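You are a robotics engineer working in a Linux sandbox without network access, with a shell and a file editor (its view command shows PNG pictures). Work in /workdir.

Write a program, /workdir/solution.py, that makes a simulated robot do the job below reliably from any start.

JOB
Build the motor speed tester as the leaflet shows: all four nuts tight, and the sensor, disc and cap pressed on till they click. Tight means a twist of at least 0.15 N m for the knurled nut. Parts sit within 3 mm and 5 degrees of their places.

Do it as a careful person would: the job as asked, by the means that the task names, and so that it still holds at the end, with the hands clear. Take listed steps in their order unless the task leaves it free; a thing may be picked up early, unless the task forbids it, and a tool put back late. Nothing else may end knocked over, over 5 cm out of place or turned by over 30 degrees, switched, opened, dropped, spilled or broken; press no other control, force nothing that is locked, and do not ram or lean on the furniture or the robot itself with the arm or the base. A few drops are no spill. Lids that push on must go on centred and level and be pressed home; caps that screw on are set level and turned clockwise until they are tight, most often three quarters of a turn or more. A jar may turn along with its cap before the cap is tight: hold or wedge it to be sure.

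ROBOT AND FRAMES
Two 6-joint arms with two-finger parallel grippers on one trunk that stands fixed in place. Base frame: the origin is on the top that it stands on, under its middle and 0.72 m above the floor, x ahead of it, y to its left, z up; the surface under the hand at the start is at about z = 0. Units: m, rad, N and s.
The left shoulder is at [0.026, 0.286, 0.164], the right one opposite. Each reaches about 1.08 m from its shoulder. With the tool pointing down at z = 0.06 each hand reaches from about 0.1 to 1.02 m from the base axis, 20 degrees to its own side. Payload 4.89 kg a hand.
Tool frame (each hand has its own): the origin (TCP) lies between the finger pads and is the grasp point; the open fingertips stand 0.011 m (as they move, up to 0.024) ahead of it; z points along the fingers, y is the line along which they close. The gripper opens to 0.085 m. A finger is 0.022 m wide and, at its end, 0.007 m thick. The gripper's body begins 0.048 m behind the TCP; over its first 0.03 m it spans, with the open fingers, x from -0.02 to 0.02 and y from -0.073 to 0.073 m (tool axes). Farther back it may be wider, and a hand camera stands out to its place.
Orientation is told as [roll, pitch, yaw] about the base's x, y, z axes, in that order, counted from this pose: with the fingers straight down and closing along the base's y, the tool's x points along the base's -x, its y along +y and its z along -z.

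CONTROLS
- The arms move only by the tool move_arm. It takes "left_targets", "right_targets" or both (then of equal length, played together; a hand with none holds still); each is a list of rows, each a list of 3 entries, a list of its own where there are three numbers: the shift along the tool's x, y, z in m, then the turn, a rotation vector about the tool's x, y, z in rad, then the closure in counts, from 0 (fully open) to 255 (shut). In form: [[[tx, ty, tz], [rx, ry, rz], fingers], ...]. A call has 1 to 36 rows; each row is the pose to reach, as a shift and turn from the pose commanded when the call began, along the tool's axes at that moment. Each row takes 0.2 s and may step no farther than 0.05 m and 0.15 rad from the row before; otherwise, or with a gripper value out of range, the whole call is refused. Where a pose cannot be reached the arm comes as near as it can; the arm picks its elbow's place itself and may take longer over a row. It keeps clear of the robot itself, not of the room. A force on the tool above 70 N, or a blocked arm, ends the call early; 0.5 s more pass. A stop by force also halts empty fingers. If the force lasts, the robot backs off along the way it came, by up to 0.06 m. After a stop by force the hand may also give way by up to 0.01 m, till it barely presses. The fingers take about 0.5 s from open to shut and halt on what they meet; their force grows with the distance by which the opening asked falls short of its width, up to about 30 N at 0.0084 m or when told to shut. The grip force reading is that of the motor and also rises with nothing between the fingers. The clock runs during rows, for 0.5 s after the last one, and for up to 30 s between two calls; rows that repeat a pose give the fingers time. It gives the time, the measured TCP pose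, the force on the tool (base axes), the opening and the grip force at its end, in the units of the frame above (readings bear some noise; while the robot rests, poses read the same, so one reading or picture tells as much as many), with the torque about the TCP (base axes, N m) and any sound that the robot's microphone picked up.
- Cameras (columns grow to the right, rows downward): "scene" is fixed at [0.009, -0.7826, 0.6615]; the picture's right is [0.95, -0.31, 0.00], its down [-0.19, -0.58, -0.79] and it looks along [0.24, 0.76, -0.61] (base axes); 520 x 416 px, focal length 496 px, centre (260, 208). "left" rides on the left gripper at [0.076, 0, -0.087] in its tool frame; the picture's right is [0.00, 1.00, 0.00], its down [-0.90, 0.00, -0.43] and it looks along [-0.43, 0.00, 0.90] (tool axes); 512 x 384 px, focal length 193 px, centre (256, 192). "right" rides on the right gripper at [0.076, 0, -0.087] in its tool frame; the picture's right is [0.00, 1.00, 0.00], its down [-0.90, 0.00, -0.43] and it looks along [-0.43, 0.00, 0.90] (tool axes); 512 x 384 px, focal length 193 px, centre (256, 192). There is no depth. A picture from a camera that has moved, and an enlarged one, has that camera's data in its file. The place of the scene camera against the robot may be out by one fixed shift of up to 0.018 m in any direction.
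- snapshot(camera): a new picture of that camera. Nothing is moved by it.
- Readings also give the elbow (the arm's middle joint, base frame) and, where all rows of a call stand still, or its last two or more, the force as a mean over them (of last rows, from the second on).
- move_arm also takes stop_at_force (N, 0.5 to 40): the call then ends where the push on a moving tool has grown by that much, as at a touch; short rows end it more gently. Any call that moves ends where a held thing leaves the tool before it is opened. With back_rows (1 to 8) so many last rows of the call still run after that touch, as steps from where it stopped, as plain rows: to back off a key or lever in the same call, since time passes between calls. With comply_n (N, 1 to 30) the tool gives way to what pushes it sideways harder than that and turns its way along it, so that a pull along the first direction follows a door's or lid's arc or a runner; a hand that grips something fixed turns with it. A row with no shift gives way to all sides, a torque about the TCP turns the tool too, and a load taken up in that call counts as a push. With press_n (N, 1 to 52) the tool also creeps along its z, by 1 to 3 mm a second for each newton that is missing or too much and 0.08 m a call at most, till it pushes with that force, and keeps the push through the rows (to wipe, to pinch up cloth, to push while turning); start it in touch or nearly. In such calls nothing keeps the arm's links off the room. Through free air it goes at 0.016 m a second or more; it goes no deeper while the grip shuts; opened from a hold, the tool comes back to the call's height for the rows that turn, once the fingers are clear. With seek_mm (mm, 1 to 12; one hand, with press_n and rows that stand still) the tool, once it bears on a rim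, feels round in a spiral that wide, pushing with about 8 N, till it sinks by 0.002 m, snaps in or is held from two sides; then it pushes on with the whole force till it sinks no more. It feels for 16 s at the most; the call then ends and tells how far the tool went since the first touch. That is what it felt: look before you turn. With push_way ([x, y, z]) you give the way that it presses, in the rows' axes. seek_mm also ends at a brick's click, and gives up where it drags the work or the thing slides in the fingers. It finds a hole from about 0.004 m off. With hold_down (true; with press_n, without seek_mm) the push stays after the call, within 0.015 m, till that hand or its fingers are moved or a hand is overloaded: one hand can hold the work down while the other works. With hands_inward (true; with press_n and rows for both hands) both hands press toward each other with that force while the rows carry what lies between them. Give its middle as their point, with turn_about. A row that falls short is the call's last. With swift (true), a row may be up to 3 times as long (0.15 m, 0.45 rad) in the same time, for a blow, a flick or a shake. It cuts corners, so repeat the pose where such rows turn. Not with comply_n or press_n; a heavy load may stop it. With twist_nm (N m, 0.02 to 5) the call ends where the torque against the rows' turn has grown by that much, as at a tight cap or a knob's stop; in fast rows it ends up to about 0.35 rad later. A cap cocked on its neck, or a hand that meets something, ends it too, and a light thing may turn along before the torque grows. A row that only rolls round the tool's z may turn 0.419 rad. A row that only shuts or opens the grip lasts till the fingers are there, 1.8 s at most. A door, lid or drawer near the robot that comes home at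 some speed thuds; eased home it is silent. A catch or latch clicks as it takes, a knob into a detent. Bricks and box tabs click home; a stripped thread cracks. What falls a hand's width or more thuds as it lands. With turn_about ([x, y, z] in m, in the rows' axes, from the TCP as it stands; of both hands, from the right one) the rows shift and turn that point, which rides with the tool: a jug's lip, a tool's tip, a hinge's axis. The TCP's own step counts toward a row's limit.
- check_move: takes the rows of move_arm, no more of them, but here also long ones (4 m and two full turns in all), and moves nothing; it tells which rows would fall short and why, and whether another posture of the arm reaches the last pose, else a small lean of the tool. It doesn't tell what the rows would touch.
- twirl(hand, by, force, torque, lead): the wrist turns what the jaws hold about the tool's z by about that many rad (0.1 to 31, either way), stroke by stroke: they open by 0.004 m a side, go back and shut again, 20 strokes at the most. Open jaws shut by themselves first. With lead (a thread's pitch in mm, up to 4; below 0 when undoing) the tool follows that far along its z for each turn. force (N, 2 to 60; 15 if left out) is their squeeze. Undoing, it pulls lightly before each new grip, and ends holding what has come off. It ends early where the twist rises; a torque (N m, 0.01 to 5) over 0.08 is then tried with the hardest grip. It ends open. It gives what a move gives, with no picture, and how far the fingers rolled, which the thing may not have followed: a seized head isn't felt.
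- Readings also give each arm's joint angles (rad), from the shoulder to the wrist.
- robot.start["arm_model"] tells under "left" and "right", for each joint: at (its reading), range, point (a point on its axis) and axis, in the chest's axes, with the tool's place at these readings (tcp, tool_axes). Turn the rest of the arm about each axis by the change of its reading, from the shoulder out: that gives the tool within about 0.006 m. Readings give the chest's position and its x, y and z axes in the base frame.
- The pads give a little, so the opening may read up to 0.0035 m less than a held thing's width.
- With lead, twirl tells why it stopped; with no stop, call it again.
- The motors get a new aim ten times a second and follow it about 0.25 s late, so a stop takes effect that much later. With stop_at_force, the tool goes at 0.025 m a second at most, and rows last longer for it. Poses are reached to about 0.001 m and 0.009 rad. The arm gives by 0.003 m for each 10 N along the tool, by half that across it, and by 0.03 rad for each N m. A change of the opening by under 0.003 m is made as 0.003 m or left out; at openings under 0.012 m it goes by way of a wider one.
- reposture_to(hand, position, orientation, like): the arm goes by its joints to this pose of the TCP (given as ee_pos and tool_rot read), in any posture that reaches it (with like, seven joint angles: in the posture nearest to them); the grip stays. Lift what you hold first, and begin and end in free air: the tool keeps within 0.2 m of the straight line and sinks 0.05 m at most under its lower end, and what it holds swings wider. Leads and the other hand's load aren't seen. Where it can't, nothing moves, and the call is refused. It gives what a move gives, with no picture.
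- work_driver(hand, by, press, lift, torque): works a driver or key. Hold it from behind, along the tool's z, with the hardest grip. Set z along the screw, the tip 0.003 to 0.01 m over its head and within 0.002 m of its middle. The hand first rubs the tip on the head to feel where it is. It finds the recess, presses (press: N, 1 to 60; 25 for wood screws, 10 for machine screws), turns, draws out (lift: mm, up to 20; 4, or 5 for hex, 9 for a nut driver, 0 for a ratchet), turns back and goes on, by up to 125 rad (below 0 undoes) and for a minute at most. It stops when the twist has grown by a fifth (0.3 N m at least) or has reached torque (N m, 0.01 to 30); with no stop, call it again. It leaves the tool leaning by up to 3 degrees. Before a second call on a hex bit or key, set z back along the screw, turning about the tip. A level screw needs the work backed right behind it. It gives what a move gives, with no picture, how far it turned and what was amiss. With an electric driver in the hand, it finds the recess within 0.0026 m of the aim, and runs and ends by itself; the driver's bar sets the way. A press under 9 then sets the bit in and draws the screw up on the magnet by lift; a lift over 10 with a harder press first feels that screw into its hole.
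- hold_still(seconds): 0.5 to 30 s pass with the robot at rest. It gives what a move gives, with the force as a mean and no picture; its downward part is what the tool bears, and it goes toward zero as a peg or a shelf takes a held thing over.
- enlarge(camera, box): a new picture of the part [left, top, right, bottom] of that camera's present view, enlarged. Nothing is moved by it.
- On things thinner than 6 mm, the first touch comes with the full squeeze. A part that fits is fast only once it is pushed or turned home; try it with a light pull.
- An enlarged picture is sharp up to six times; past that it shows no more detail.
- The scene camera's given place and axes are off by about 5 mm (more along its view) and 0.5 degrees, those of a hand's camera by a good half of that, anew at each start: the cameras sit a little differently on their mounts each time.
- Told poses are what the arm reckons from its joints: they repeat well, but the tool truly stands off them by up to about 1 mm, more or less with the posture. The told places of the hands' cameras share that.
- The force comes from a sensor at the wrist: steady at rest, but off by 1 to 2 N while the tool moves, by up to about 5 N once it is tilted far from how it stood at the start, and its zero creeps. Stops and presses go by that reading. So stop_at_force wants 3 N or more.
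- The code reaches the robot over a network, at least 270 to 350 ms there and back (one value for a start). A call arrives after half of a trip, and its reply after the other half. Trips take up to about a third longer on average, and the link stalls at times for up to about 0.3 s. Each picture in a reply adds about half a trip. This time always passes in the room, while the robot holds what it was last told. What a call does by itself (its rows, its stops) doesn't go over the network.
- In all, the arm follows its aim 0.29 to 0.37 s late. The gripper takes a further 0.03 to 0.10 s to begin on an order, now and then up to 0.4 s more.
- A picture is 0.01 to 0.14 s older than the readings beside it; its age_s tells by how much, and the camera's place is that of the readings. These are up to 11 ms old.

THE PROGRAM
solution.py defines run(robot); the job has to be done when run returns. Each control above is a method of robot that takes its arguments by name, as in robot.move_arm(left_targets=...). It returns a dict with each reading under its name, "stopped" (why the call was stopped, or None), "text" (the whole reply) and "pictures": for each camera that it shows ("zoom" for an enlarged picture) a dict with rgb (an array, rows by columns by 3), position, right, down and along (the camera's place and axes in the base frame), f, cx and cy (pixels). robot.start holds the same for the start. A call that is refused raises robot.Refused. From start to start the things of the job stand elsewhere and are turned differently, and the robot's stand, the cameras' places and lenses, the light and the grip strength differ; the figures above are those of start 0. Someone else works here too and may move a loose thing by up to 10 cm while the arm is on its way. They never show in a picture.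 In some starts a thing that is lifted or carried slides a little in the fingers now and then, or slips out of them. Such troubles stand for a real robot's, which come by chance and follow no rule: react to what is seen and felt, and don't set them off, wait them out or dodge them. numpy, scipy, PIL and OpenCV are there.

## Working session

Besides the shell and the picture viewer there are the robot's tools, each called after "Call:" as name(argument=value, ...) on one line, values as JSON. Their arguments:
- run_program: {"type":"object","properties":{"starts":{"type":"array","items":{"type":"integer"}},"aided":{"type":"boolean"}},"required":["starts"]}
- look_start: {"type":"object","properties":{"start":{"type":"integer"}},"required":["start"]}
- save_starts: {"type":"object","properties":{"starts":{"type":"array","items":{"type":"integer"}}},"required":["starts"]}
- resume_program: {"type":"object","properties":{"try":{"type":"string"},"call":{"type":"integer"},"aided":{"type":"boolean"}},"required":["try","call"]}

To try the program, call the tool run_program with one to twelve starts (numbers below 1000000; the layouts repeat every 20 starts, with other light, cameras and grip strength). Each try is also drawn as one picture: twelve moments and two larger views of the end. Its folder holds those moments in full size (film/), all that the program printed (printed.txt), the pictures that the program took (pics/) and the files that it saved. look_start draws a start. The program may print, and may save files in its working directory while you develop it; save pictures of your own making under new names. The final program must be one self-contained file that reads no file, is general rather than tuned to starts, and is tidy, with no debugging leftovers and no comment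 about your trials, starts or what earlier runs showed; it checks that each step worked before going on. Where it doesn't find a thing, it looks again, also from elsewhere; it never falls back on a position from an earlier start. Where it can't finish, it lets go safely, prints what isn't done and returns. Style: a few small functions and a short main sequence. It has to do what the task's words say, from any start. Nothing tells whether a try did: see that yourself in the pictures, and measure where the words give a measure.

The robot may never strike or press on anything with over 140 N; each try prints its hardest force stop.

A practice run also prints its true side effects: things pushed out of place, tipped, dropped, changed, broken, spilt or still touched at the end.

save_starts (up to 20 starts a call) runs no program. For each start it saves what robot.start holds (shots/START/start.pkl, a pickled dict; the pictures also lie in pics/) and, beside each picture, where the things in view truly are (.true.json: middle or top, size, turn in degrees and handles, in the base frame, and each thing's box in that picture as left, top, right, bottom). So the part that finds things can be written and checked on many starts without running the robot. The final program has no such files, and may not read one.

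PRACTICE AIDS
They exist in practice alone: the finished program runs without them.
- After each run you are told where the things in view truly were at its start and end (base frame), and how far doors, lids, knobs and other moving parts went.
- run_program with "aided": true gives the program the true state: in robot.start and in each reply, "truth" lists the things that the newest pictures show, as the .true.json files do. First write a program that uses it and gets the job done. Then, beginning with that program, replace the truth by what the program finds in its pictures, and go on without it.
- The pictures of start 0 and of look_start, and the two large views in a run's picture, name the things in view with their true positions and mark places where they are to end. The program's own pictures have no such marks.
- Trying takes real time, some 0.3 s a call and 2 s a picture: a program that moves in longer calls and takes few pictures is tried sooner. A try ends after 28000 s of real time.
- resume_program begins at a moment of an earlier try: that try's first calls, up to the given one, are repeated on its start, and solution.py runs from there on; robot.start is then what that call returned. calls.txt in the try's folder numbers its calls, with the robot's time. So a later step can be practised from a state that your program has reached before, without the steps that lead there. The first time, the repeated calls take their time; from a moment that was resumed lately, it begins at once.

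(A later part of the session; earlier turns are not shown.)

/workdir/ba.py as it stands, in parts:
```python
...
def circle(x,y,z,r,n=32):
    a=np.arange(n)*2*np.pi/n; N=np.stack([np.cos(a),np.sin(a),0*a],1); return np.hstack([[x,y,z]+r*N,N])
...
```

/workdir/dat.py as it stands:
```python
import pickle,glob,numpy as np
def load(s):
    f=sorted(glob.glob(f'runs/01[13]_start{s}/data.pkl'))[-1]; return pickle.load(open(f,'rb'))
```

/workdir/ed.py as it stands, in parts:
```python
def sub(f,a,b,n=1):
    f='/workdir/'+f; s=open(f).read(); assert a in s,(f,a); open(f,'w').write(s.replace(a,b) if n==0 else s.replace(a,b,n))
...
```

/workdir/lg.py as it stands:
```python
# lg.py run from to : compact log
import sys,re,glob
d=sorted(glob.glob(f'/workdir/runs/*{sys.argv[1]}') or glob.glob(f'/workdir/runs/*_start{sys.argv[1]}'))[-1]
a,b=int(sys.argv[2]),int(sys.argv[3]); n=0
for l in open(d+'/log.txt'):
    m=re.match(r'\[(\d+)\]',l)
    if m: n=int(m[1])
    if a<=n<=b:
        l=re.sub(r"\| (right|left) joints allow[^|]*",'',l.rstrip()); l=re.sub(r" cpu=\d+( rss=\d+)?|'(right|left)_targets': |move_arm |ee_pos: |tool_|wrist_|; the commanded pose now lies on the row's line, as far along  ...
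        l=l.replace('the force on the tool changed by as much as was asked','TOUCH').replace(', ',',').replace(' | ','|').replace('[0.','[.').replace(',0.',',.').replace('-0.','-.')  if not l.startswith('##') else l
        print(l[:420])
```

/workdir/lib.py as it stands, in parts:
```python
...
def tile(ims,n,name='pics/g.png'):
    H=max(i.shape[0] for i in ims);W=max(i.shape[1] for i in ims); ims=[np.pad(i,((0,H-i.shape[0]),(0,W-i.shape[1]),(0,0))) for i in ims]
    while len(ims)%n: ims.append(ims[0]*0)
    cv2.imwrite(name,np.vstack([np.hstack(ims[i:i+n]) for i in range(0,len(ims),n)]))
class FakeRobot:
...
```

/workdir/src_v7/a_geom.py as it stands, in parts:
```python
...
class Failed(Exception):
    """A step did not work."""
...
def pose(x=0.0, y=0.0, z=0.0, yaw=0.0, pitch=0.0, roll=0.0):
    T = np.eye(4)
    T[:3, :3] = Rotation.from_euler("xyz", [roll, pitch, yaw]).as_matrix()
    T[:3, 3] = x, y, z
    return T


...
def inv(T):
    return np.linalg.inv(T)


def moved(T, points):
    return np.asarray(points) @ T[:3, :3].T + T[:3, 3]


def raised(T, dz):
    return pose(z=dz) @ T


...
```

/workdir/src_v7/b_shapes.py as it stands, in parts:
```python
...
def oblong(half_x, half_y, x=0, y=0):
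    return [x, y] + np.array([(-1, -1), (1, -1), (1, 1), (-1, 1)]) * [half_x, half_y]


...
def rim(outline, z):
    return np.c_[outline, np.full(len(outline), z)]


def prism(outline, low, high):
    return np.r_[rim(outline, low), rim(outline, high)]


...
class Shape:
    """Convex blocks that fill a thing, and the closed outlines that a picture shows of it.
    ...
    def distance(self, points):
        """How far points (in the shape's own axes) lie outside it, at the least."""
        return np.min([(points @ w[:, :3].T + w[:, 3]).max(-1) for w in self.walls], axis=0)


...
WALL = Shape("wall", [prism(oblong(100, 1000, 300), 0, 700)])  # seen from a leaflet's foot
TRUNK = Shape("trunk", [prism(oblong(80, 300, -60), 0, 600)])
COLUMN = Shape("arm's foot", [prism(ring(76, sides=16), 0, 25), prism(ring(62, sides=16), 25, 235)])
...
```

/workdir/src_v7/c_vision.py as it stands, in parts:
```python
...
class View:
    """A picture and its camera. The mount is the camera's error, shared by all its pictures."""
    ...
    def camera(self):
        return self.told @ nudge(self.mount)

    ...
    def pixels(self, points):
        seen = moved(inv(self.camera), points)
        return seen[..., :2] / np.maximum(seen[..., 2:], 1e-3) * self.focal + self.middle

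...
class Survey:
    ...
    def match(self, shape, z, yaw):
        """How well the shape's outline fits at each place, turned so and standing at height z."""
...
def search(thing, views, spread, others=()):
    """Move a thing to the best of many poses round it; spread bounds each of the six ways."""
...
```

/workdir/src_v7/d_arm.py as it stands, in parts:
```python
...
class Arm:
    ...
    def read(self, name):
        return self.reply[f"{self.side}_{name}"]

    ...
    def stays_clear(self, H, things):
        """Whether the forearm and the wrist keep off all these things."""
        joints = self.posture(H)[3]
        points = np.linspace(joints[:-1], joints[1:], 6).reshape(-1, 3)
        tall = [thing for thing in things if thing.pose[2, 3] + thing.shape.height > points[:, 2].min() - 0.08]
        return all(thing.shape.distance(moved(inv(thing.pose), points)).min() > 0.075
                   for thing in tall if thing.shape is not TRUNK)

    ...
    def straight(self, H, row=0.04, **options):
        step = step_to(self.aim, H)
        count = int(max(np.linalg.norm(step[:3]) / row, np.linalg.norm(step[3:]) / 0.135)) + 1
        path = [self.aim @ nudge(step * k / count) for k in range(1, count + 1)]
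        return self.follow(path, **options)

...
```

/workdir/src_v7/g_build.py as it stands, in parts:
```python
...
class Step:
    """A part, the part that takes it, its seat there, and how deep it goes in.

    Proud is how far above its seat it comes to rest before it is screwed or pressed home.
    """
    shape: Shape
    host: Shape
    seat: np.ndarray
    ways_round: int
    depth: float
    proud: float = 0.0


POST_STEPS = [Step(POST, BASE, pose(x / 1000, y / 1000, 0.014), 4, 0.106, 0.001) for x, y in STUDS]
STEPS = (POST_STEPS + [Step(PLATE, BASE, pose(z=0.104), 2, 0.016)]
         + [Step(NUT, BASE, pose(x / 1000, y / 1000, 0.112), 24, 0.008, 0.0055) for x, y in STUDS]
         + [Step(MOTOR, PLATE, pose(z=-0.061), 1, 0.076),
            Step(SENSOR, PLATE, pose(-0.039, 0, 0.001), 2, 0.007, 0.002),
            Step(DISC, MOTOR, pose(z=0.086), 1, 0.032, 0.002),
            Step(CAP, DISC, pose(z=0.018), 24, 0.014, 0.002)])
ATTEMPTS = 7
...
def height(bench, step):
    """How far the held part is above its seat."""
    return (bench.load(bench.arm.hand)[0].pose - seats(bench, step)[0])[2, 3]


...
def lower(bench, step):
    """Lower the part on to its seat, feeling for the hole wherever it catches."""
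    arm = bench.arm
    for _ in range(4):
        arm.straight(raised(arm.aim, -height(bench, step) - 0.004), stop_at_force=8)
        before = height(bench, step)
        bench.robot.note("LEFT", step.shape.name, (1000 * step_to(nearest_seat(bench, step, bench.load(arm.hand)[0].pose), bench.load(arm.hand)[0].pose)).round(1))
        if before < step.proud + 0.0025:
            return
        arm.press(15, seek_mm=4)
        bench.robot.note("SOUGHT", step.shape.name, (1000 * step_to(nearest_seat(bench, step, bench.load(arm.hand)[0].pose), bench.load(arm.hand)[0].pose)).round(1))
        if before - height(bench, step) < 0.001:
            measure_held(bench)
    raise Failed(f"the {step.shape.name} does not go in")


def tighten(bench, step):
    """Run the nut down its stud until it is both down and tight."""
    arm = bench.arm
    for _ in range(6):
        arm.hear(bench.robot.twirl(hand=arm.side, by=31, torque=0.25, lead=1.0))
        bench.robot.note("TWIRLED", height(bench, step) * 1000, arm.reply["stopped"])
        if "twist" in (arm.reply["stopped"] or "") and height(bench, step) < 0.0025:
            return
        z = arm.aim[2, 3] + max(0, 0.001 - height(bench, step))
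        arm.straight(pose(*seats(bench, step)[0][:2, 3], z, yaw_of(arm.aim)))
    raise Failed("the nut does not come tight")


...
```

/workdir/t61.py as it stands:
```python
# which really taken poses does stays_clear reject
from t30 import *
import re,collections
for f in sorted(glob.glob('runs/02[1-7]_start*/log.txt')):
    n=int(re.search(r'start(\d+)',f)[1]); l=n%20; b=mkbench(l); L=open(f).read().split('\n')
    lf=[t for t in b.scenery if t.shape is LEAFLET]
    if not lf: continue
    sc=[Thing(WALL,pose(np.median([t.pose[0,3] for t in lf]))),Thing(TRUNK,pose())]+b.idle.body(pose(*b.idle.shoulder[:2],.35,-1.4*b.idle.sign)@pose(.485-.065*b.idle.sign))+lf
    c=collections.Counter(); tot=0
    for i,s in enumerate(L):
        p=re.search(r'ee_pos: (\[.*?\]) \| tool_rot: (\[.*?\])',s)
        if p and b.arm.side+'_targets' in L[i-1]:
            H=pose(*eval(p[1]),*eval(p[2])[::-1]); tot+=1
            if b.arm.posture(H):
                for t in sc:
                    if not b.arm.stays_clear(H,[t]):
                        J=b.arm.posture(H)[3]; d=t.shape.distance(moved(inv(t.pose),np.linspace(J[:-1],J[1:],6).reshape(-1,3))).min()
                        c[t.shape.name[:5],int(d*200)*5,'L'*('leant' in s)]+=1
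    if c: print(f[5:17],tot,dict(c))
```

```bash
cd /workdir && sed -n 270,276p runs/028_start170/calls.txt | cut -c1-200; grep -n -B3 "LEFT top plate" runs/028_start160/log.txt runs/028_start161/log.txt | cut -c1-250
```

```text
270 561.3 s enlarge
271 563.4 s move_arm
272 564.8 s move_arm
273 566.9 s move_arm
274 568.5 s move_arm
275 572.1 s move_arm
276 575.0 s move_arm
runs/028_start160/log.txt-299-    time: 311.6 | ee_pos: [0.1666, 0.1228, 0.1456] | tool_rot: [0.0, -0.002, 1.859] | force: [0.5, 0.5, -1.6] | wrist_torque: [-0.06, 0.06, 0.01] | opening: 0.0581 | grip_force: 30.1 | right joints allow a turn about the
runs/028_start160/log.txt-300-[144] move_arm {'right_targets': '2 rows last [0.0, -0.0, 0.0251] [-0.0, 0.0, -0.0] 255', 'stop_at_force': 8} <fit/lower/straight> cpu=30 rss=236
runs/028_start160/log.txt-301-    time: 313.8 | ee_pos: [0.1666, 0.1228, 0.1257] | tool_rot: [0.0, -0.004, 1.853] | force: [0.9, 0.0, -1.2] | wrist_torque: [0.0, 0.06, -0.02] | opening: 0.0581 | grip_force: 29.9 | right joints allow a turn about the 
runs/028_start160/log.txt:302:## LEFT top plate [-0.1, -0.3, 1.2, 0.0, -3.5, -3.0]
--
runs/028_start161/log.txt-341-    time: 341.2 | ee_pos: [0.3166, 0.513, 0.1459] | tool_rot: [0.003, -0.002, 1.895] | force: [0.0, -0.4, -1.3] | wrist_torque: [0.06, 0.01, 0.03] | opening: 0.058 | grip_force: 37.8 | left joints allow a turn about the 
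runs/028_start161/log.txt-342-[167] move_arm {'left_targets': '2 rows last [-0.0, -0.0, 0.0248] [0.0, 0.0, -0.0] 255', 'stop_at_force': 8} <fit/lower/straight> cpu=47 rss=264
runs/028_start161/log.txt-343-    time: 343.5 | ee_pos: [0.3169, 0.5133, 0.125] | tool_rot: [0.0, 0.0, 1.895] | force: [0.0, -0.3, -1.6] | wrist_torque: [0.06, 0.01, 0.04] | opening: 0.058 | grip_force: 37.8 | left joints allow a turn about the tool'
runs/028_start161/log.txt:344:## LEFT top plate [0.3, -0.6, -0.1, -0.0, -0.6, -1.1]
```

```bash
cd /workdir && cat > t70.py <<'E'
import glob,re
for f in sorted(glob.glob('runs/02*_start*/log.txt')+glob.glob('runs/01[89]*_start*/log.txt')):
    L=open(f).read().split('\n'); out=[]
    for i,s in enumerate(L):
        m=re.match(r'## LEFT top plate (\[.*\])',s)
        if m:
            z=re.search(r'ee_pos: \[.*?, .*?, (.*?)\]',L[i-1])[1]
            g=[re.search(r'ee_pos: \[.*?, .*?, (.*?)\]',L[j+1])[1] for j in range(i) if 'grasp/set_fingers' in L[j]][-1]
            out.append(f'P {eval(m[1])[2]} hand {z} grasp {g} d {1000*(float(z)-float(g)):.1f}')
    c=re.findall(r'CONFIRM top plate \[.*, (.*?)\]',open(f).read())
    n=[eval(m)[2] for m in re.findall(r'## LEFT nut (\[.*\])',open(f).read())]
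    t=[round(float(m),1) for m in re.findall(r'TWIRLED (\S+) the twist',open(f).read())]
    if out: print(f[5:17],out,c,n,t)
E
python3 t70.py
```

```text
Traceback (most recent call last):
  File "/workdir/t70.py", line 8, in <module>
    g=[re.search(r'ee_pos: \[.*?, .*?, (.*?)\]',L[j+1])[1] for j in range(i) if 'grasp/set_fingers' in L[j]][-1]
      ~~~~~~~~~~~~~~~~~~~~~~~~~~~~~~~~~~~~~~~~~~~~~~~~~~~~~~~~~~~~~~~~~~~~~~~~~~~~~~~~~~~~~~~~~~~~~~~~~~~~~~^^^^
IndexError: list index out of range
```

```bash
cd /workdir && python3 lg.py 028_start160 232 252 | cut -c1-330
```

```text
[232] twirl {hand: right,by: 31,torque: 0.25,lead: 1.0} <fit/fit/tighten>
    time: 928.4|[.1696,.2063,.1394]|rot: [-.001,-.004,2.009]|force: [-.4,.0,.4]|mean force: [-.45,.0,.34]|torque: [.0,-.05,.01]|opening: 0.0324|grip_force: 0.1|fingers rolled: 0.628|strokes: 2|stopped: the twist at the wrist rose to the torque asked for
## TWIRLED -0.7642939562558793 the twist at the wrist rose to the torque asked for
[233] {2 rows last [-.0,.0,.0] [.0,-.0,.0] 134} <fit/let_go/set_fingers>
    time: 930.0|[.1696,.2063,.1394]|rot: [-.001,-.004,2.009]|force: [-.6,.1,.1]|mean force: [-.42,-.01,.35]|torque: [.0,-.07,.0]|opening: 0.0406|grip_force: 0.0 
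[234] {3 rows last [-.0,.0,-.06] [.0,-.0,.0] 134,stop_at_force: 20} <fit/let_go/straight>
    time: 933.6|[.1694,.2058,.1996]|rot: [-.001,-.004,2.009]|force: [.3,-.2,.0]|torque: [.03,.06,-.01]|opening: 0.0406|grip_force: 0.1 
[235] {7 rows last [-.0478,-.0395,.0207] [.0,.004,.7] 134} <inspect/go/travel>
    time: 936.2|[.1851,.2663,.1788]|rot: [.0,.005,1.314]|force: [.0,.1,.4]|torque: [-.01,.02,.02]|opening: 0.0406|grip_force: 0.0 
[236] enlarge {camera: right,box: [191,63,310,183]} <inspect/spot/look>
## M inspect [236] <nut [169.5, 206.9, 112.0] yaw105.4 tilt0.0 s0.90> d [0.6, -0.7, 0.0] [0.0, 0.0, -0.0]
[237] enlarge {camera: right,box: [1,0,357,384]} <follow_tester/spot/look>
## M follow_tester [237] <top plate [166.2, 123.0, 104.0] yaw105.4 tilt0.0 s0.92> d [0.1, 0.0, 0.0] [0.0, 0.0, 0.1]
## CONFIRM nut [0.9, -0.3, 0.0] 0.0
## STEP 9 nut after call 237 t 936.2
[238] {6 rows last [-.0312,-.1932,.0058] [-.0,-.001,.263] 134} <inspect/go/travel>
    time: 939.8|[.38,.2466,.1741]|rot: [.0,.0,1.047]|force: [-.2,.2,.3]|torque: [-.04,.0,.0]|opening: 0.0406|grip_force: 0.1 
[239] enlarge {camera: right,box: [210,89,295,157]} <inspect/spot/look>
## M inspect [239] <nut [353.7, 202.9, 0.0] yaw0.0 tilt0.0 s0.83> d [-0.3, 0.9, 0.0] [0.0, 0.0, 0.0]
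[240] {2 rows last [.0013,.0,.0006] [-.002,.001,.0] 134} <picture/go/travel>
    time: 942.0|[.3793,.2452,.1731]|rot: [.0,-.002,1.047]|force: [-.1,.0,.6]|torque: [-.01,.01,-.01]|opening: 0.0406|grip_force: 0.1 
[241] enlarge {camera: right,box: [158,5,349,210]} <recognise/picture/look>
[242] {2 rows last [-.0015,.041,.0] [-.0,.0,-.0] 134} <picture/go/travel>
    time: 944.6|[.3446,.2664,.1729]|rot: [-.002,.0,1.047]|force: [.2,.1,.4]|torque: [-.02,.04,-.01]|opening: 0.0406|grip_force: 0.0 
[243] enlarge {camera: right,box: [175,92,261,156]} <recognise/picture/look>
[244] {4 rows last [.012,-.0921,.0] [-.0,-.0,.261] 134} <picture/go/travel>
    time: 947.2|[.4187,.2106,.173]|rot: [.002,-.002,.787]|force: [.0,.1,.3]|torque: [-.04,.02,.0]|opening: 0.0406|grip_force: 0.1 
[245] enlarge {camera: right,box: [245,90,330,154]} <recognise/picture/look>
## RECOG 245 nut [354.0, 202.0] <nut [353.6, 202.8, 0.0] yaw0.0 tilt0.0 s0.99> [(UP, 0.99), (UP, 0.98), (NUT_OVER, 0.94)]
[246] {7 rows last [.0512,.0403,.0251] [.0,.0,-.523] 147} <grasp/go/travel>
    time: 956.2|[.3535,.2027,.1477]|rot: [.0,-.004,1.302]|force: [.0,.1,.5]|torque: [-.02,.02,.01]|opening: 0.0363|grip_force: 0.0 
[247] {3 rows last [.0,-.0,.075] [.0,.0,-.001] 147} <pick/grasp/straight>
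    time: 957.8|[.3533,.2029,.073]|rot: [.0,-.003,1.311]|force: [-.1,.1,.7]|torque: [-.02,.01,.01]|opening: 0.0363|grip_force: 0.0 
[248] enlarge {camera: right,box: [208,168,294,232]} <grasp/spot/look>
## M grasp [248] <nut [353.6, 203.0, 0.0] yaw0.0 tilt0.0 s1.00> d [0.0, 0.2, 0.0] [0.0, 0.0, 0.0]
[249] {2 rows last [-.0002,-.0,.01] [.0,.0,.0] 147} <pick/grasp/straight>
    time: 959.7|[.353,.2029,.0627]|rot: [.0,-.003,1.311]|force: [.1,-.1,.6]|torque: [.0,.04,.01]|opening: 0.0363|grip_force: 0.1 
[250] {2 rows last [-.0,-.0001,.035] [.0,.0,.0] 147,stop_at_force: 6} <pick/grasp/straight>
    time: 962.4|[.3532,.2033,.0278]|rot: [.0,-.003,1.311]|force: [.1,.0,.2]|torque: [-.01,.04,.01]|opening: 0.0363|grip_force: 0.1 
[251] {2 rows last [-.0,.0,-.0] [.0,-.0,.0] 255} <pick/grasp/set_fingers>
    time: 964.0|[.3532,.2032,.0279]|rot: [.0,-.003,1.311]|force: [-.1,.2,.6]|mean force: [.11,.01,.48]|torque: [-.02,.03,.02]|opening: 0.0215|grip_force: 29.8 
[252] {2 rows last [-.0,.0,-.025] [-.0,.0,.0] 255,stop_at_force: 15} <fetch/pick/straight>
    time: 966.2|[.3532,.2029,.0532]|rot: [.0,-.003,1.311]|force: [-.3,.2,-.3]|torque: [-.03,-.02,.0]|opening: 0.0215|grip_force: 28.9 
```

```bash
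cd /workdir && sed -i "s/g=\[re.search/g=(['0']+[re.search/; s/in L\[j\]\]\[-1\]/in L[j]])[-1]/" t70.py && python3 t70.py; python3 lg.py 028_start160 254 263 | cut -c1-330
```

```text
018_start27/ ['P 0.3 hand 0.1244 grasp 0 d 124.4'] [] [6.7, 6.8, 6.6, 6.4] []
018_start31/ ['P 0.7 hand 0.1242 grasp 0 d 124.2'] [] [6.3, 6.0, 5.5, 6.1] []
018_start32/ ['P 0.0 hand 0.1237 grasp 0 d 123.7'] [] [] []
018_start33/ ['P -0.1 hand 0.1245 grasp 0 d 124.5'] [] [6.0, 5.4, 5.7, 5.6] []
021_start61/ ['P -0.1 hand 0.1247 grasp 0.0327 d 92.0'] ['-0.2'] [5.8, 13.3, 13.3, 13.4, 13.5, 13.7, 12.8, 12.9, 14.0, 13.7, 13.3, 13.6, 14.5] [-1.0]
021_start72/ ['P 0.3 hand 0.1247 grasp 0.0326 d 92.1'] ['0.2'] [6.2, 0.0, 0.2, 6.0, 5.7, -0.0, 13.8, 13.4, 12.8, 12.9, 15.0, 15.3, 15.4, 15.3] [0.0, -0.1, -0.9, -2.2, -2.9, -0.1]
022_start65/ ['P 2.2 hand 0.1262 grasp 0.0322 d 94.0'] ['2.6'] [3.9, 5.8, 5.7, 6.0] [-2.6, -1.3, -0.2, -1.5]
022_start69/ ['P -0.2 hand 0.124 grasp 0.0202 d 103.8'] ['-0.0'] [6.3, 6.1, 5.8, 6.4] [-1.0, -0.4, -0.1, -0.0]
022_start70/ ['P 2.2 hand 0.1263 grasp 0.0325 d 93.8'] ['2.1'] [3.9, 6.1, 6.2, 5.0] [-2.0, -0.6, 0.2, -2.5]
022_start74/ ['P 0.8 hand 0.125 grasp 0.0318 d 93.2'] ['0.5'] [9.0, 6.0, 6.1, 6.3, 5.2] [-0.6, -0.4, -0.6, -0.3]
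022_start77/ ['P -0.1 hand 0.1242 grasp 0.0199 d 104.3'] ['0.7'] [5.3, 5.7, 5.8, 6.1] [0.2, -1.2, 1.2, 0.2]
022_start79/ ['P 0.9 hand 0.124 grasp 0.0315 d 92.5'] ['0.9'] [5.5, 5.6, 5.7, 5.1] [-2.3, 1.2, -2.2, -1.6]
022_start81/ ['P 1.0 hand 0.1258 grasp 0.0328 d 93.0'] ['0.8'] [4.0, 5.2, 5.8, 5.8] [-1.9, -4.3, -1.2, -1.1]
022_start92/ ['P -0.1 hand 0.1242 grasp 0.032 d 92.2'] ['-0.4'] [6.3, 6.3, 5.7, 6.2] [-0.3, -0.1, -2.9, -1.5]
026_start120 ['P -0.2 hand 0.1239 grasp 0.0196 d 104.3'] ['-0.2'] [] []
026_start122 ['P -0.7 hand 0.1242 grasp 0.0325 d 91.7'] ['-0.6'] [] []
026_start124 ['P 0.4 hand 0.1244 grasp 0.0278 d 96.6'] ['-0.2'] [] []
026_start125 ['P -0.5 hand 0.1237 grasp 0.0317 d 92.0'] ['-0.7'] [] []
026_start127 ['P -0.4 hand 0.1237 grasp 0.0199 d 103.8'] ['-0.5'] [5.5] []
026_start128 ['P -0.6 hand 0.1243 grasp 0.0204 d 103.9'] ['-0.7'] [] []
026_start131 ['P -3.1 hand 0.1216 grasp 0.0283 d 93.3'] [] [] []
026_start135 ['P -0.3 hand 0.1242 grasp 0.0318 d 92.4'] ['-0.8'] [] []
026_start136 ['P 0.7 hand 0.1256 grasp 0.0324 d 93.2'] ['0.7'] [5.3] []
027_start141 ['P -0.3 hand 0.1246 grasp 0.0326 d 92.0'] ['-0.2'] [5.9, 6.4, 5.4] []
027_start146 ['P -0.8 hand 0.1245 grasp 0.0207 d 103.8'] ['-1.0'] [5.2, 5.4, 5.6] []
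027_start149 ['P -0.3 hand 0.1237 grasp 0.0202 d 103.5'] ['-0.6'] [5.0, 5.1, 5.7] []
027_start150 ['P -0.5 hand 0.1241 grasp 0.0319 d 92.2'] ['-0.5'] [5.1, 5.3, 13.5, 6.3, 5.8] []
027_start152 ['P 0.1 hand 0.1241 grasp 0.032 d 92.1'] ['-0.4'] [5.8, 5.4, 5.5, 5.4] []
027_start153 ['P -0.1 hand 0.1251 grasp 0.0272 d 97.9'] ['0.6'] [6.1, 6.1] []
027_start154 ['P -0.2 hand 0.1241 grasp 0.0319 d 92.2'] ['-0.2'] [5.6, 5.8, 5.8, 5.5] []
027_start157 ['P -0.6 hand 0.1243 grasp 0.0276 d 96.7'] ['-0.5'] [5.0, 5.0, 5.2] []
027_start159 ['P -0.3 hand 0.1241 grasp 0.0319 d 92.2'] ['-0.4'] [5.1, 5.6, 5.4, 5.6] []
028_start160 ['P 1.2 hand 0.1257 grasp 0.021 d 104.7'] ['0.6'] [5.5, 5.6, 5.3, 7.1, 5.5] [0.3, 0.9, -0.8, 0.1]
028_start161 ['P -0.1 hand 0.125 grasp 0.0327 d 92.3'] ['-0.0'] [5.5, 5.7, 5.7, 5.6] [-1.8, 0.9, -1.1, -1.0]
028_start164 ['P -0.4 hand 0.1247 grasp 0.0326 d 92.1'] ['-0.1'] [5.6, 5.4, 6.3, 5.5] [0.7, -2.1, 1.1, -2.1]
028_start165 ['P -0.5 hand 0.1243 grasp 0.0323 d 92.0'] ['-0.5'] [5.8, 5.2, 5.0, 5.1] [-0.2, -4.3, -0.7, -0.0]
028_start166 ['P -1.0 hand 0.1246 grasp 0.0209 d 103.7'] ['-0.8'] [5.8, 5.5, 5.5, 5.6] [-4.6, -1.5, -3.9, -1.5]
028_start170 ['P 1.3 hand 0.1266 grasp 0.0326 d 94.0'] ['1.7'] [5.3, 6.0, 5.5, 5.8] [-4.3, -0.5, 0.2, 0.9]
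028_start172 ['P -0.7 hand 0.1238 grasp 0.0319 d 91.9'] ['-0.7'] [5.3, 5.0, 5.4, 5.4] [-1.5, -0.4, -0.3, -1.1]
028_start174 ['P -0.4 hand 0.1244 grasp 0.0322 d 92.2'] ['-0.4'] [5.7, 4.8, 5.4, 5.2] [-0.9, -2.7, -1.2, -2.1]
028_start177 ['P -0.7 hand 0.1243 grasp 0.0205 d 103.8'] ['-0.3'] [5.3, 5.7, 5.5, 5.7] [-1.7, -1.5, -0.9, -1.1]
028_start179 ['P -0.4 hand 0.1237 grasp 0.0319 d 91.8'] ['-0.3'] [5.9, 6.2, 5.3, 5.8] [-0.4, -0.8, -1.5, -0.7]
[254] {9 rows last [.0698,.2224,-.065] [.0,.001,-.008] 255} <line_up/go/travel>
    time: 971.2|[.1203,.1928,.178]|rot: [-.001,.0,1.317]|force: [.2,.2,.0]|torque: [-.02,.06,-.01]|opening: 0.0215|grip_force: 29.7 
[255] enlarge {camera: right,box: [5,0,286,331]} <follow_tester/spot/look>
## M follow_tester [255] <top plate [165.8, 123.4, 104.0] yaw105.5 tilt0.0 s0.95> d [0.6, 0.3, 0.0] [0.0, 0.0, 0.0]
[256] enlarge {camera: right,box: [207,195,293,272]} <line_up/measure_held/look>
## M measure_held [256] <nut [120.2, 193.9, 149.7] yaw0.5 tilt0.1 s0.98> d [1.1, 0.4, -0.4] [-0.0, 0.0, -0.0]
[257] {2 rows last [.0008,.0002,.0246] [-.0,.0,-.001] 255} <fit/line_up/straight>
    time: 973.8|[.1202,.1924,.1537]|rot: [-.001,.0,1.317]|force: [.0,.4,.3]|torque: [-.06,.03,.01]|opening: 0.0215|grip_force: 29.2 
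[258] {2 rows last [-.0,-.0,.0174] [-.0,.0,.0] 255,stop_at_force: 8} <fit/lower/straight>
    time: 975.4|[.1202,.1927,.1474]|rot: [-.001,.0,1.317]|force: [-.2,.1,1.0]|torque: [.0,.0,.02]|opening: 0.0215|grip_force: 29.5|stopped in row 1: TOUCH
## LEFT nut [0.0, 0.4, 7.1, -0.3, -1.0, -0.9]
[259] twirl {hand: right,by: 31,torque: 0.25,lead: 1.0} <fit/fit/tighten>
    time: 995.6|[.1204,.1928,.145]|rot: [.002,.009,1.841]|force: [.2,-.1,.4]|mean force: [.2,.16,.79]|torque: [-.01,.04,.0]|opening: 0.0|grip_force: 23.9|heard: thud|fingers rolled: 2.618|strokes: 2|stopped: the grip shut on nothing
## TWIRLED 4.658170993069436 the grip shut on nothing
[260] {2 rows last [-.0007,.0001,-.0] [.002,-.009,.0] 255} <fit/tighten/straight>
    time: 997.0|[.1204,.1927,.145]|rot: [.003,.0,1.841]|force: [.0,.1,.4]|torque: [-.02,.02,.0]|opening: 0.0|grip_force: 24.3 
[261] twirl {hand: right,by: 31,torque: 0.25,lead: 1.0} <fit/fit/tighten>
    time: 999.6|[.1204,.1927,.145]|rot: [.003,.0,1.841]|force: [.0,.1,.5]|mean force: [-.03,.14,.31]|torque: [-.02,.03,-.01]|opening: 0.0|grip_force: 23.6|fingers rolled: 0.0|strokes: 0|stopped: the jaws are shut,and hold nothing
## TWIRLED 4.66722437220067 the jaws are shut, and hold nothing
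[262] {2 rows last [-.0007,.0001,.0] [.003,.0,.0] 255} <fit/tighten/straight>
    time: 1001.2|[.1199,.1935,.145]|rot: [-.005,-.002,1.841]|force: [-.1,.2,.0]|torque: [-.01,.02,.0]|opening: 0.0|grip_force: 23.5 
[263] twirl {hand: right,by: 31,torque: 0.25,lead: 1.0} <fit/fit/tighten>
    time: 1003.7|[.1199,.1936,.145]|rot: [-.005,-.003,1.841]|force: [-.1,.3,.2]|mean force: [-.02,.17,.08]|torque: [-.04,.01,.02]|opening: 0.0|grip_force: 24.5|fingers rolled: 0.0|strokes: 0|stopped: the jaws are shut,and hold nothing
## TWIRLED 4.66752781522041 the jaws are shut, and hold nothing
```

```bash
cd /workdir && cat > solution.py <<'E'
def run(robot):
    side = 'left' if robot.start['left_opening'] < 0.07 else 'right'
    rows = {side + '_targets': [[[0,0,0],[0,0,0],255]]*4}
    def show(r): print(' | '.join(l for l in r['text'].split('\n') if l and not any(k in l for k in ('joint','elbow','chest','right_' if side=='left' else 'left_'))))
    show(robot.start)
    for k in range(2):
        show(robot.move_arm(**rows, press_n=15, seek_mm=4))
        show(robot.move_arm(**{side + '_targets': [[[0,0,-0.003],[0,0,0],255]]*2}))
        show(robot.move_arm(**{side + '_targets': [[[0,0,0.008],[0,0,0],255]]*2}, stop_at_force=8))
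E
```

```text
(no output)
```

Call:
resume_program(try="028_start170", call=273)

```text
start 170: the program ran to its end; ended at 588 s after 6 calls; force stops 0; side effects: ts plate is still touched; picture: runs/029_start170/film.png
truly, at the start (base frame, m): steel base middle [0.316, 0.502, 0.06], turned 51.0 degrees; square post middle [0.352, 0.698, 0.053], turned -100.0 degrees; square post middle [0.395, 0.69, 0.053], turned -100.0 degrees; square post middle [0.344, 0.655, 0.053], turned -100.0 degrees; square post middle [0.387, 0.647, 0.053], turned -100.0 degrees; top plate middle [0.471, 0.444, 0.02], turned -91.0 degrees; test motor middle [0.234, 0.337, 0.059], turned 102.0 degrees; speed sensor middle [0.33, 0.205, 0.01], turned 88.0 degrees; striped disc middle [0.436, 0.257, 0.009], turned -15.0 degrees; knurled nut middle [0.22, 0.709, 0.007], turned -135.0 degrees; knurled nut middle [0.493, 0.673, 0.007], turned -6.0 degrees; knurled nut middle [0.227, 0.817, 0.007], turned 132.0 degrees; knurled nut middle [0.17, 0.515, 0.007], turned 180.0 degrees; fuse middle [0.491, 0.092, 0.016], turned -90.0 degrees; fuse middle [0.455, 0.092, 0.016], turned -90.0 degrees; control board leaflet middle [0.626, -0.09, 0.133], turned -90.0 degrees
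truly, at the end (base frame, m): steel base middle [0.359, 0.482, 0.06], turned 83.0 degrees; square post middle [0.394, 0.558, 0.059], turned -97.0 degrees; square post middle [0.344, 0.565, 0.059], turned -97.0 degrees; square post middle [0.324, 0.405, 0.059], turned 84.0 degrees; square post middle [0.375, 0.399, 0.059], turned 172.0 degrees; top plate middle [0.359, 0.482, 0.112], turned -97.0 degrees; test motor middle [0.329, 0.299, 0.059], turned -150.0 degrees; speed sensor middle [0.33, 0.205, 0.01], turned 88.0 degrees; striped disc middle [0.436, 0.257, 0.009], turned -15.0 degrees; knurled nut middle [0.22, 0.709, 0.007], turned -135.0 degrees; knurled nut middle [0.493, 0.673, 0.007], turned -6.0 degrees; knurled nut middle [0.227, 0.817, 0.007], turned 132.0 degrees; knurled nut middle [0.271, 0.614, 0.007], turned -90.0 degrees; plate rest middle [0.471, 0.444, 0.006], turned -91.0 degrees; peg board middle [0.37, 0.673, 0.013], turned -100.0 degrees; speed tester leaflet middle [0.63, 0.537, 0.133], turned -93.0 degrees
time: 566.9 | left_ee_pos: [0.3599, 0.4827, 0.1267] | left_tool_rot: [-0.003, 0.0, 1.452] | left_force: [-0.7, 0.7, -1.4] | left_wrist_torque: [-0.09, -0.07, 0.05] | left_opening: 0.0581 | left_grip_force: 33.2 | stopped in row 2 (left hand): the force on the tool changed by as much as was asked; the commanded pose now lies on the row's line, as far along as the tool got
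time: 576.2 | left_ee_pos: [0.3592, 0.4827, 0.1241] | left_tool_rot: [-0.002, -0.01, 1.456] | left_force: [-0.1, 0.5, -0.9] | left_mean force: [-0.15, 0.03, 6.72] | left_wrist_torque: [-0.03, -0.03, 0.0] | left_opening: 0.0581 | left_grip_force: 33.1 | the left tool went since the first touch: [-0.0008, 0.0, -0.0021] | stopped in row 4 (left hand): it sank and bears again, or is held from two sides; the commanded pose is now the measured one
time: 577.6 | left_ee_pos: [0.3592, 0.4828, 0.127] | left_tool_rot: [-0.002, -0.01, 1.456] | left_force: [0.1, 0.4, -2.2] | left_wrist_torque: [-0.07, 0.01, 0.0] | left_opening: 0.0581 | left_grip_force: 33.2
time: 579.0 | left_ee_pos: [0.3595, 0.4828, 0.1243] | left_tool_rot: [-0.002, -0.009, 1.456] | left_force: [0.4, 0.7, -2.5] | left_wrist_torque: [-0.1, 0.06, 0.0] | left_opening: 0.0581 | left_grip_force: 33.0 | stopped in row 2 (left hand): the force on the tool changed by as much as was asked; the commanded pose now lies on the row's line, as far along as the tool got
time: 585.3 | left_ee_pos: [0.3589, 0.4825, 0.1241] | left_tool_rot: [-0.006, -0.014, 1.451] | left_force: [0.1, 0.7, 0.9] | left_mean force: [-0.76, 0.12, 6.32] | left_wrist_torque: [-0.19, -0.03, 0.03] | left_opening: 0.0581 | left_grip_force: 32.8 | the left tool went since the first touch: [-0.0008, -0.0003, -0.0001] | stopped in row 4 (left hand): it sank and bears again, or is held from two sides; the commanded pose is now the measured one
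time: 586.7 | left_ee_pos: [0.3586, 0.4824, 0.1268] | left_tool_rot: [-0.006, -0.016, 1.449] | left_force: [0.0, 1.0, -2.0] | left_wrist_torque: [-0.16, -0.02, 0.0] | left_opening: 0.0581 | left_grip_force: 32.7
time: 588.1 | left_ee_pos: [0.359, 0.4826, 0.1242] | left_tool_rot: [-0.006, -0.016, 1.449] | left_force: [-0.5, 1.0, -1.7] | left_wrist_torque: [-0.17, -0.07, 0.01] | left_opening: 0.0581 | left_grip_force: 33.1 | stopped in row 2 (left hand): the force on the tool changed by as much as was asked; the commanded pose now lies on the row's line, as far along as the tool got
```

```bash
cd /workdir && python3 - <<'E'
from ed import *
f='src/g_build.py'
sub(f,'''    Proud is how far above its seat it comes to rest before it is screwed or pressed home.
''','''    Proud is how far above its seat it may stop, before it is screwed or pressed home, without being caught.
''')
sub(f,'''    proud: float = 0.0
''','''    proud: float
''')
sub(f,'0.014), 4, 0.106, 0.001)','0.014), 4, 0.106, 0.003)')
sub(f,'pose(z=0.104), 2, 0.016)]','pose(z=0.104), 2, 0.016, 0)]')
sub(f,'24, 0.008, 0.0055)','24, 0.008, 0.0065)')
sub(f,'pose(z=-0.061), 1, 0.076),','pose(z=-0.061), 1, 0.076, 0.0025),')
sub(f,'2, 0.007, 0.002),','2, 0.007, 0.004),')
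sub(f,'1, 0.032, 0.002),','1, 0.032, 0.0045),')
sub(f,'24, 0.014, 0.002)])','24, 0.014, 0.0045)])')
sub(f,'''    for _ in range(4):
        arm.straight(raised(arm.aim, -height''','''    for leeway in 0, 0.0015, 0.0015, 0.0015:
        arm.straight(raised(arm.aim, -height''')
sub(f,'if before < step.proud + 0.0025:','if before < step.proud + leeway:')
sub(f,'''        if "twist" in (arm.reply["stopped"] or "") and height(bench, step) < 0.0025:
            return
''','''        reason = arm.reply["stopped"] or ""
        if "twist" in reason and height(bench, step) < 0.0025:
            return
        if "nothing" in reason:
            raise Failed("the nut fell off its stud")
''')
E
python3 - <<'E'
import cv2,numpy as np
a=cv2.imread('/workdir/runs/028_start164/film/00_0s.png'); b=cv2.imread('/workdir/runs/028_start172/film/00_0s.png')
print(a.shape)
cv2.imwrite('/workdir/pics/g.png',np.hstack([a,b]))
E
ls runs/028_start164/film runs/028_start172/film | tail -32 | tr '\n' ' '; cat runs/028_start172/printed.txt; tail -5 runs/028_start164/printed.txt
```

```text
(400, 640, 3)
runs/028_start164/film: 00_0s.png 01_30s.png 02_65s.png 03_111s.png 04_141s.png 05_183s.png 06_239s.png 07_302s.png 08_378s.png 09_701s.png 10_946s.png 11_1175s.png  runs/028_start172/film: 00_0s.png 01_43s.png 02_85s.png 03_135s.png 04_194s.png 05_288s.png 06_502s.png 07_826s.png 08_1146s.png 09_1360s.png 10_1594s.png 11_1796s.png While at the post: the disc is no longer there.
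While at the disc: no disc is to be seen within reach.
While at the disc: no disc is to be seen within reach.
While at the disc: no disc is to be seen within reach.
While at the disc: no disc is to be seen within reach.
Not fitted: disc, cap
While at the nut: there is no clear way for the hand.
While at the nut: there is no clear way for the hand.
While at the nut: there is no clear way for the hand.
While at the nut: there is no clear way for the hand.
Not fitted: nut, motor, sensor, disc, cap
```

View /workdir/pics/g.png

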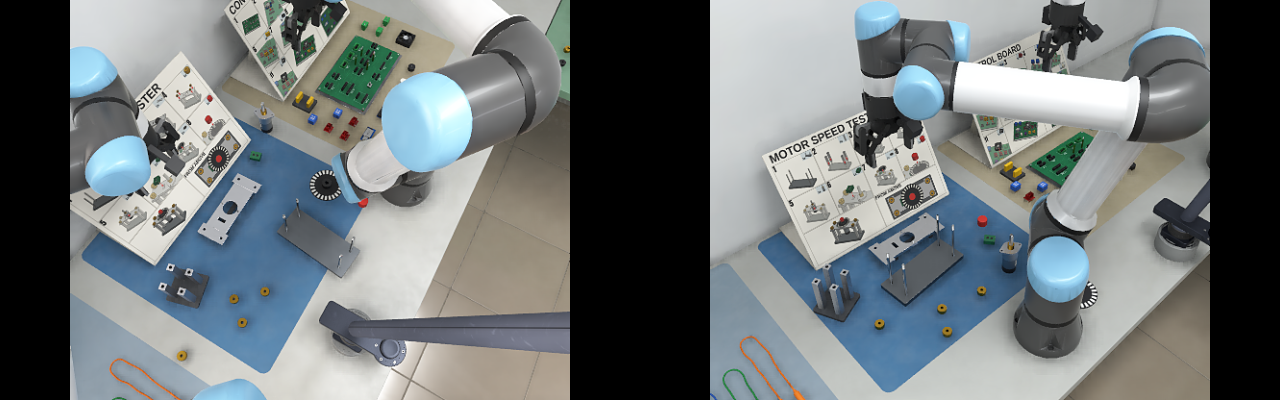

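```bash
cd /workdir && cat > t71.py <<'E'
from lib import *
T=Shape("trunk", [prism(oblong(80, 55, -30), 0, 130), np.r_[rim(oblong(60, 40, -50), 130), rim(oblong(60, 40, -150), 600)]])
ims=[]
for l in (0,4,7,12,3,15):
    v=View(FakeRobot(l).start['pictures']['scene'],np.zeros(6))
    im=np.uint8(v.colour[...,::-1]).copy()
    for b in T.blocks:
        cv2.polylines(im,[cv2.convexHull(np.int32(v.pixels(b)))],True,(0,0,255))
    cv2.circle(im,tuple(np.int32(v.pixels(np.zeros(3))).tolist()),3,(0,255,0),-1)
    ims.append(im); print(l,v.camera[:3,3])
tile(ims,3)
E
python3 t71.py
```

```text
0 [ 0.009  -0.7826  0.6615]
4 [-0.0409  0.0912  1.0257]
7 [0.0435 0.0285 1.0481]
12 [0.1524 1.0975 0.6946]
3 [ 0.1058 -0.4031  1.0042]
15 [-0.0976 -0.0199  1.066 ]
```

View /workdir/pics/g.png

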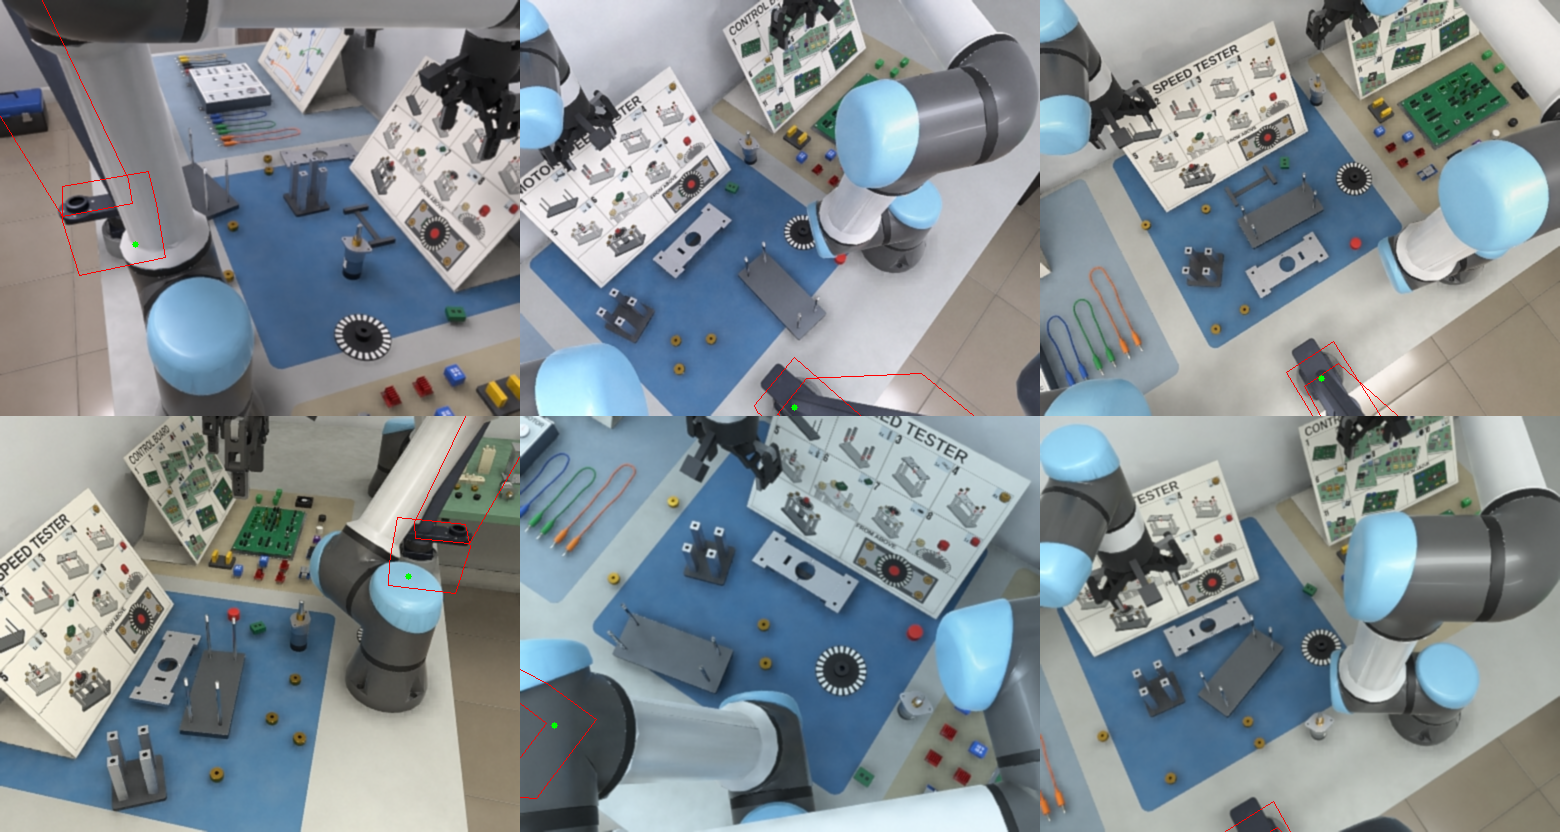

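```bash
cd /workdir && python3 - <<'E'
from ed import *
sub('src/b_shapes.py','TRUNK = Shape("trunk", [prism(oblong(80, 300, -60), 0, 600)])','TRUNK = Shape("trunk", [np.r_[prism(oblong(80, 55, -30), 0, 140), rim(oblong(80, 55, -130), 600)]])')
sub('src/d_arm.py','''        return all(thing.shape.distance(moved(inv(thing.pose), points)).min() > 0.075
                   for thing in tall if thing.shape is not TRUNK)''','''        return all(thing.shape.distance(moved(inv(thing.pose), points)).min() > 0.075 for thing in tall)''')
E
sed -i "s/runs\/02\[1-7\]_start/runs\/02[1-8]_start/" t61.py; time python3 t61.py | cut -c1-200 | grep -i trunk | head -30
```

```text
022_start66/ 133 {('trunk', 60, ''): 1, ('trunk', 65, ''): 1}
022_start79/ 293 {('trunk', 50, ''): 1, ('trunk', 45, ''): 1}
022_start81/ 293 {('trunk', 70, ''): 1}
023_start44/ 123 {('trunk', 65, ''): 1, ('wall', 60, ''): 1}
023_start46/ 129 {('trunk', 60, ''): 1, ('trunk', 65, ''): 1, ('trunk', 25, ''): 1, ('trunk', 30, ''): 1, ('trunk', 50, ''): 2}
023_start50/ 155 {('trunk', 45, ''): 1}
023_start52/ 118 {('trunk', 45, ''): 1, ('wall', 45, ''): 2, ('wall', 40, ''): 2, ('wall', 50, 'L'): 1}
023_start55/ 140 {('trunk', 55, ''): 1}
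024_start104 247 {('wall', 60, ''): 1, ('trunk', 45, ''): 1, ('trunk', 40, ''): 2, ('trunk', 25, ''): 1}
024_start107 278 {('trunk', 25, ''): 3, ('trunk', 0, ''): 1, ('wall', 70, ''): 1}
024_start108 216 {('trunk', 40, ''): 1, ('trunk', 50, ''): 2, ('trunk', 55, ''): 3, ('trunk', 60, ''): 1}
024_start111 336 {('upper', 45, ''): 2, ("arm's", 70, ''): 5, ('upper', 50, ''): 4, ("arm's", 60, ''): 2, ('upper', 55, ''): 1, ('upper', 60, ''): 5, ('trunk', 45, ''): 1, ('trunk', 35, ''): 2, ('trun
026_start120 345 {('trunk', 70, ''): 1, ('wall', 65, ''): 1}
026_start124 193 {('wall', 60, ''): 1, ('trunk', 65, ''): 1}
026_start135 366 {('trunk', 55, ''): 1}
027_start141 502 {('trunk', 70, ''): 2, ('trunk', 65, ''): 7, ('trunk', 60, ''): 2}
027_start146 670 {('trunk', 55, ''): 1, ('trunk', 60, ''): 3}
027_start149 545 {('trunk', 70, ''): 2, ('wall', 70, ''): 1}
027_start150 423 {('trunk', 40, ''): 2, ('trunk', 50, ''): 1, ('trunk', 70, ''): 1}
027_start153 740 {('trunk', 65, ''): 2, ('trunk', 70, ''): 2, ('trunk', 50, ''): 1}
028_start160 270 {('trunk', 60, ''): 1, ('trunk', 45, ''): 1, ('trunk', 40, ''): 2, ('trunk', 35, ''): 2, ('trunk', 55, ''): 1}
028_start161 264 {('trunk', 65, ''): 1}
028_start166 275 {('trunk', 60, ''): 1}
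real	0m17.656s
user	0m16.770s
sys	0m0.674s
```

```bash
cd /workdir && python3 - <<'E'
from ed import *
sub('src/d_arm.py','''        return all(thing.shape.distance(moved(inv(thing.pose), points)).min() > 0.075 for thing in tall)''','''        return all(thing.shape.distance(moved(inv(thing.pose), points)).min() > (0.02 if thing.shape is TRUNK else 0.075)
                   for thing in tall)''')
E
grep -c "did not get there" runs/02*/log.txt | grep -v ":0"; grep -h -o -E "fell short[^|]*|as near as[^|]*|itself[^|]*" runs/02[1-8]*/log.txt | cut -c1-100 | sort | uniq -c | sort -rn | head; grep -h "## FAILED" runs/02[6-8]*/log.txt | sort | uniq -c | sort -rn | head -30
```

```text
runs/023_start46/log.txt:1
runs/024_start102/log.txt:24
runs/024_start103/log.txt:2
runs/024_start104/log.txt:2
runs/024_start107/log.txt:16
runs/024_start111/log.txt:12
runs/024_start113/log.txt:26
runs/027_start141/log.txt:4
runs/027_start149/log.txt:2
     66 ## FAILED let fall
     14 ## FAILED the part slipped out of the fingers
     13 ## FAILED no nut is to be seen within reach
     11 ## FAILED something lies under the nut
     10 ## FAILED no disc is to be seen within reach
      9 ## FAILED no top plate is to be seen within reach
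      7 ## FAILED no post is to be seen within reach
      7 ## FAILED no motor is to be seen within reach
      6 ## FAILED the post does not sit well in the fingers
      5 ## FAILED there is no clear way for the hand
      5 ## FAILED something is in the fingers' way
      3 ## FAILED the arm did not get there
      3 ## FAILED no sensor is to be seen within reach
      2 ## FAILED the sensor is no longer there
      2 ## FAILED the nut is not on its seat
      2 ## FAILED something lies under the post
      2 ## FAILED something lies under the disc
      1 ## FAILED the top plate is not on its seat
      1 ## FAILED the post is no longer there
      1 ## FAILED the nut is no longer there
      1 ## FAILED the nut does not come tight
      1 ## FAILED the fingers did not close on the motor
      1 ## FAILED the disc is no longer there
```

```bash
cd /workdir && grep -n -E "STOCK|RECOG|FAILED|PUT" runs/028_start172/log.txt | cut -c1-260 | head -20; python3 lg.py 028_start172 30 42 | cut -c1-200 | grep -v "time:"
```

```text
42:## STOCK peg b(428,722)0.58 top p(468,484)0.82 nut(250,560)0.94 nut(312,688)0.90 nut(198,592)0.90 nut(226,458)0.89 motor(236,356)0.55 senso(326,332)0.63 disc(76,292)0.53 cap(388,298)0.86
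72:## PUT <motor [299.7, 244.7, 0.0] yaw-180.0 tilt0.0 s0.00>
95:## STOCK peg b(428,722)0.63 top p(468,484)0.83 nut(250,560)0.93 nut(312,688)0.91 nut(196,592)0.90 nut(226,458)0.90 motor(300,244)0.70 senso(326,332)0.63 disc(76,292)0.37 cap(388,298)0.87
111:## FAILED the disc is no longer there
138:## STOCK peg b(428,722)0.58 top p(468,484)0.81 nut(250,560)0.92 nut(196,592)0.90 nut(312,688)0.90 nut(226,458)0.89 motor(300,244)0.57 senso(326,332)0.64 disc(34,206)0.42 cap(388,298)0.87
408:## PUT <nut [255.2, 634.3, 0.0] yaw-0.0 tilt0.0 s0.00>
493:## PUT <nut [255.5, 635.0, 0.0] yaw120.0 tilt0.0 s0.00>
634:## PUT <nut [255.2, 635.7, 0.0] yaw150.1 tilt0.0 s0.00>
808:## RECOG 378 disc [66.0, 190.0] <disc [33.0, 205.3, 0.0] yaw84.4 tilt0.0 s1.00> [('UP', 1.0), ('UP', 1.0), ('UP', 1.0)]
812:## RECOG 380 disc [154.0, 310.0] None []
816:## RECOG 382 disc [294.0, 252.0] None []
820:## RECOG 384 disc [470.0, 674.0] None []
824:## RECOG 386 disc [442.0, 728.0] None []
828:## RECOG 388 disc [360.0, 568.0] None []
832:## RECOG 390 disc [369.0, 468.0] None []
833:## FAILED no disc is to be seen within reach
860:## STOCK peg b(428,722)0.80 disc(34,204)0.37 cap(388,298)0.88
873:## RECOG 412 disc [476.0, 428.0] None []
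877:## RECOG 414 disc [478.0, 544.0] None []
881:## RECOG 416 disc [462.0, 758.0] None []
[30] {2 rows last [-.0,-.0,.0] [-.0,.0,.0] 255} <pick/grasp/set_fingers>
[31] {2 rows last [.0062,-.0,-.0242] [.0,.0,-.0] 255,stop_at_force: 15} <move_aside/pick/straight>
[32] {3 rows last [-.0,.0,-.06] [.0,-.0,-.0] 255} <move_aside/pick/straight>
[33] {9 rows last [-.0889,-.0853,.0166] [.08,.0,-.315] 255} <put_down/go/travel>
[34] {3 rows last [-.0125,.0001,.0485] [-.0,.0,-.001] 255,stop_at_force: 4} <put_down/put_down/straight>
[35] {2 rows last [-.0,.0,-.0] [-.0,.0,-.0] 208} <put_down/let_go/set_fingers>
[36] {3 rows last [.0,.0,-.06] [-.0,.0,-.0] 208,stop_at_force: 20} <put_down/let_go/straight>
## PUT <motor [299.7, 244.7, 0.0] yaw-180.0 tilt0.0 s0.00>
[37] {5 rows last [.0138,-.0006,-.1077] [-.0,-.068,.0] 208} <look_round/go/travel>
[38] snapshot {camera: left} <take_stock/look_round/look>
[39] {6 rows last [-.1963,.0002,-.0362] [.001,-.002,.0] 208} <look_round/go/travel>
[40] snapshot {camera: left} <take_stock/look_round/look>
[41] {8 rows last [.0002,.2902,.0002] [.001,.0,-.0] 208} <look_round/go/travel>
[42] snapshot {camera: left} <take_stock/look_round/look>
```

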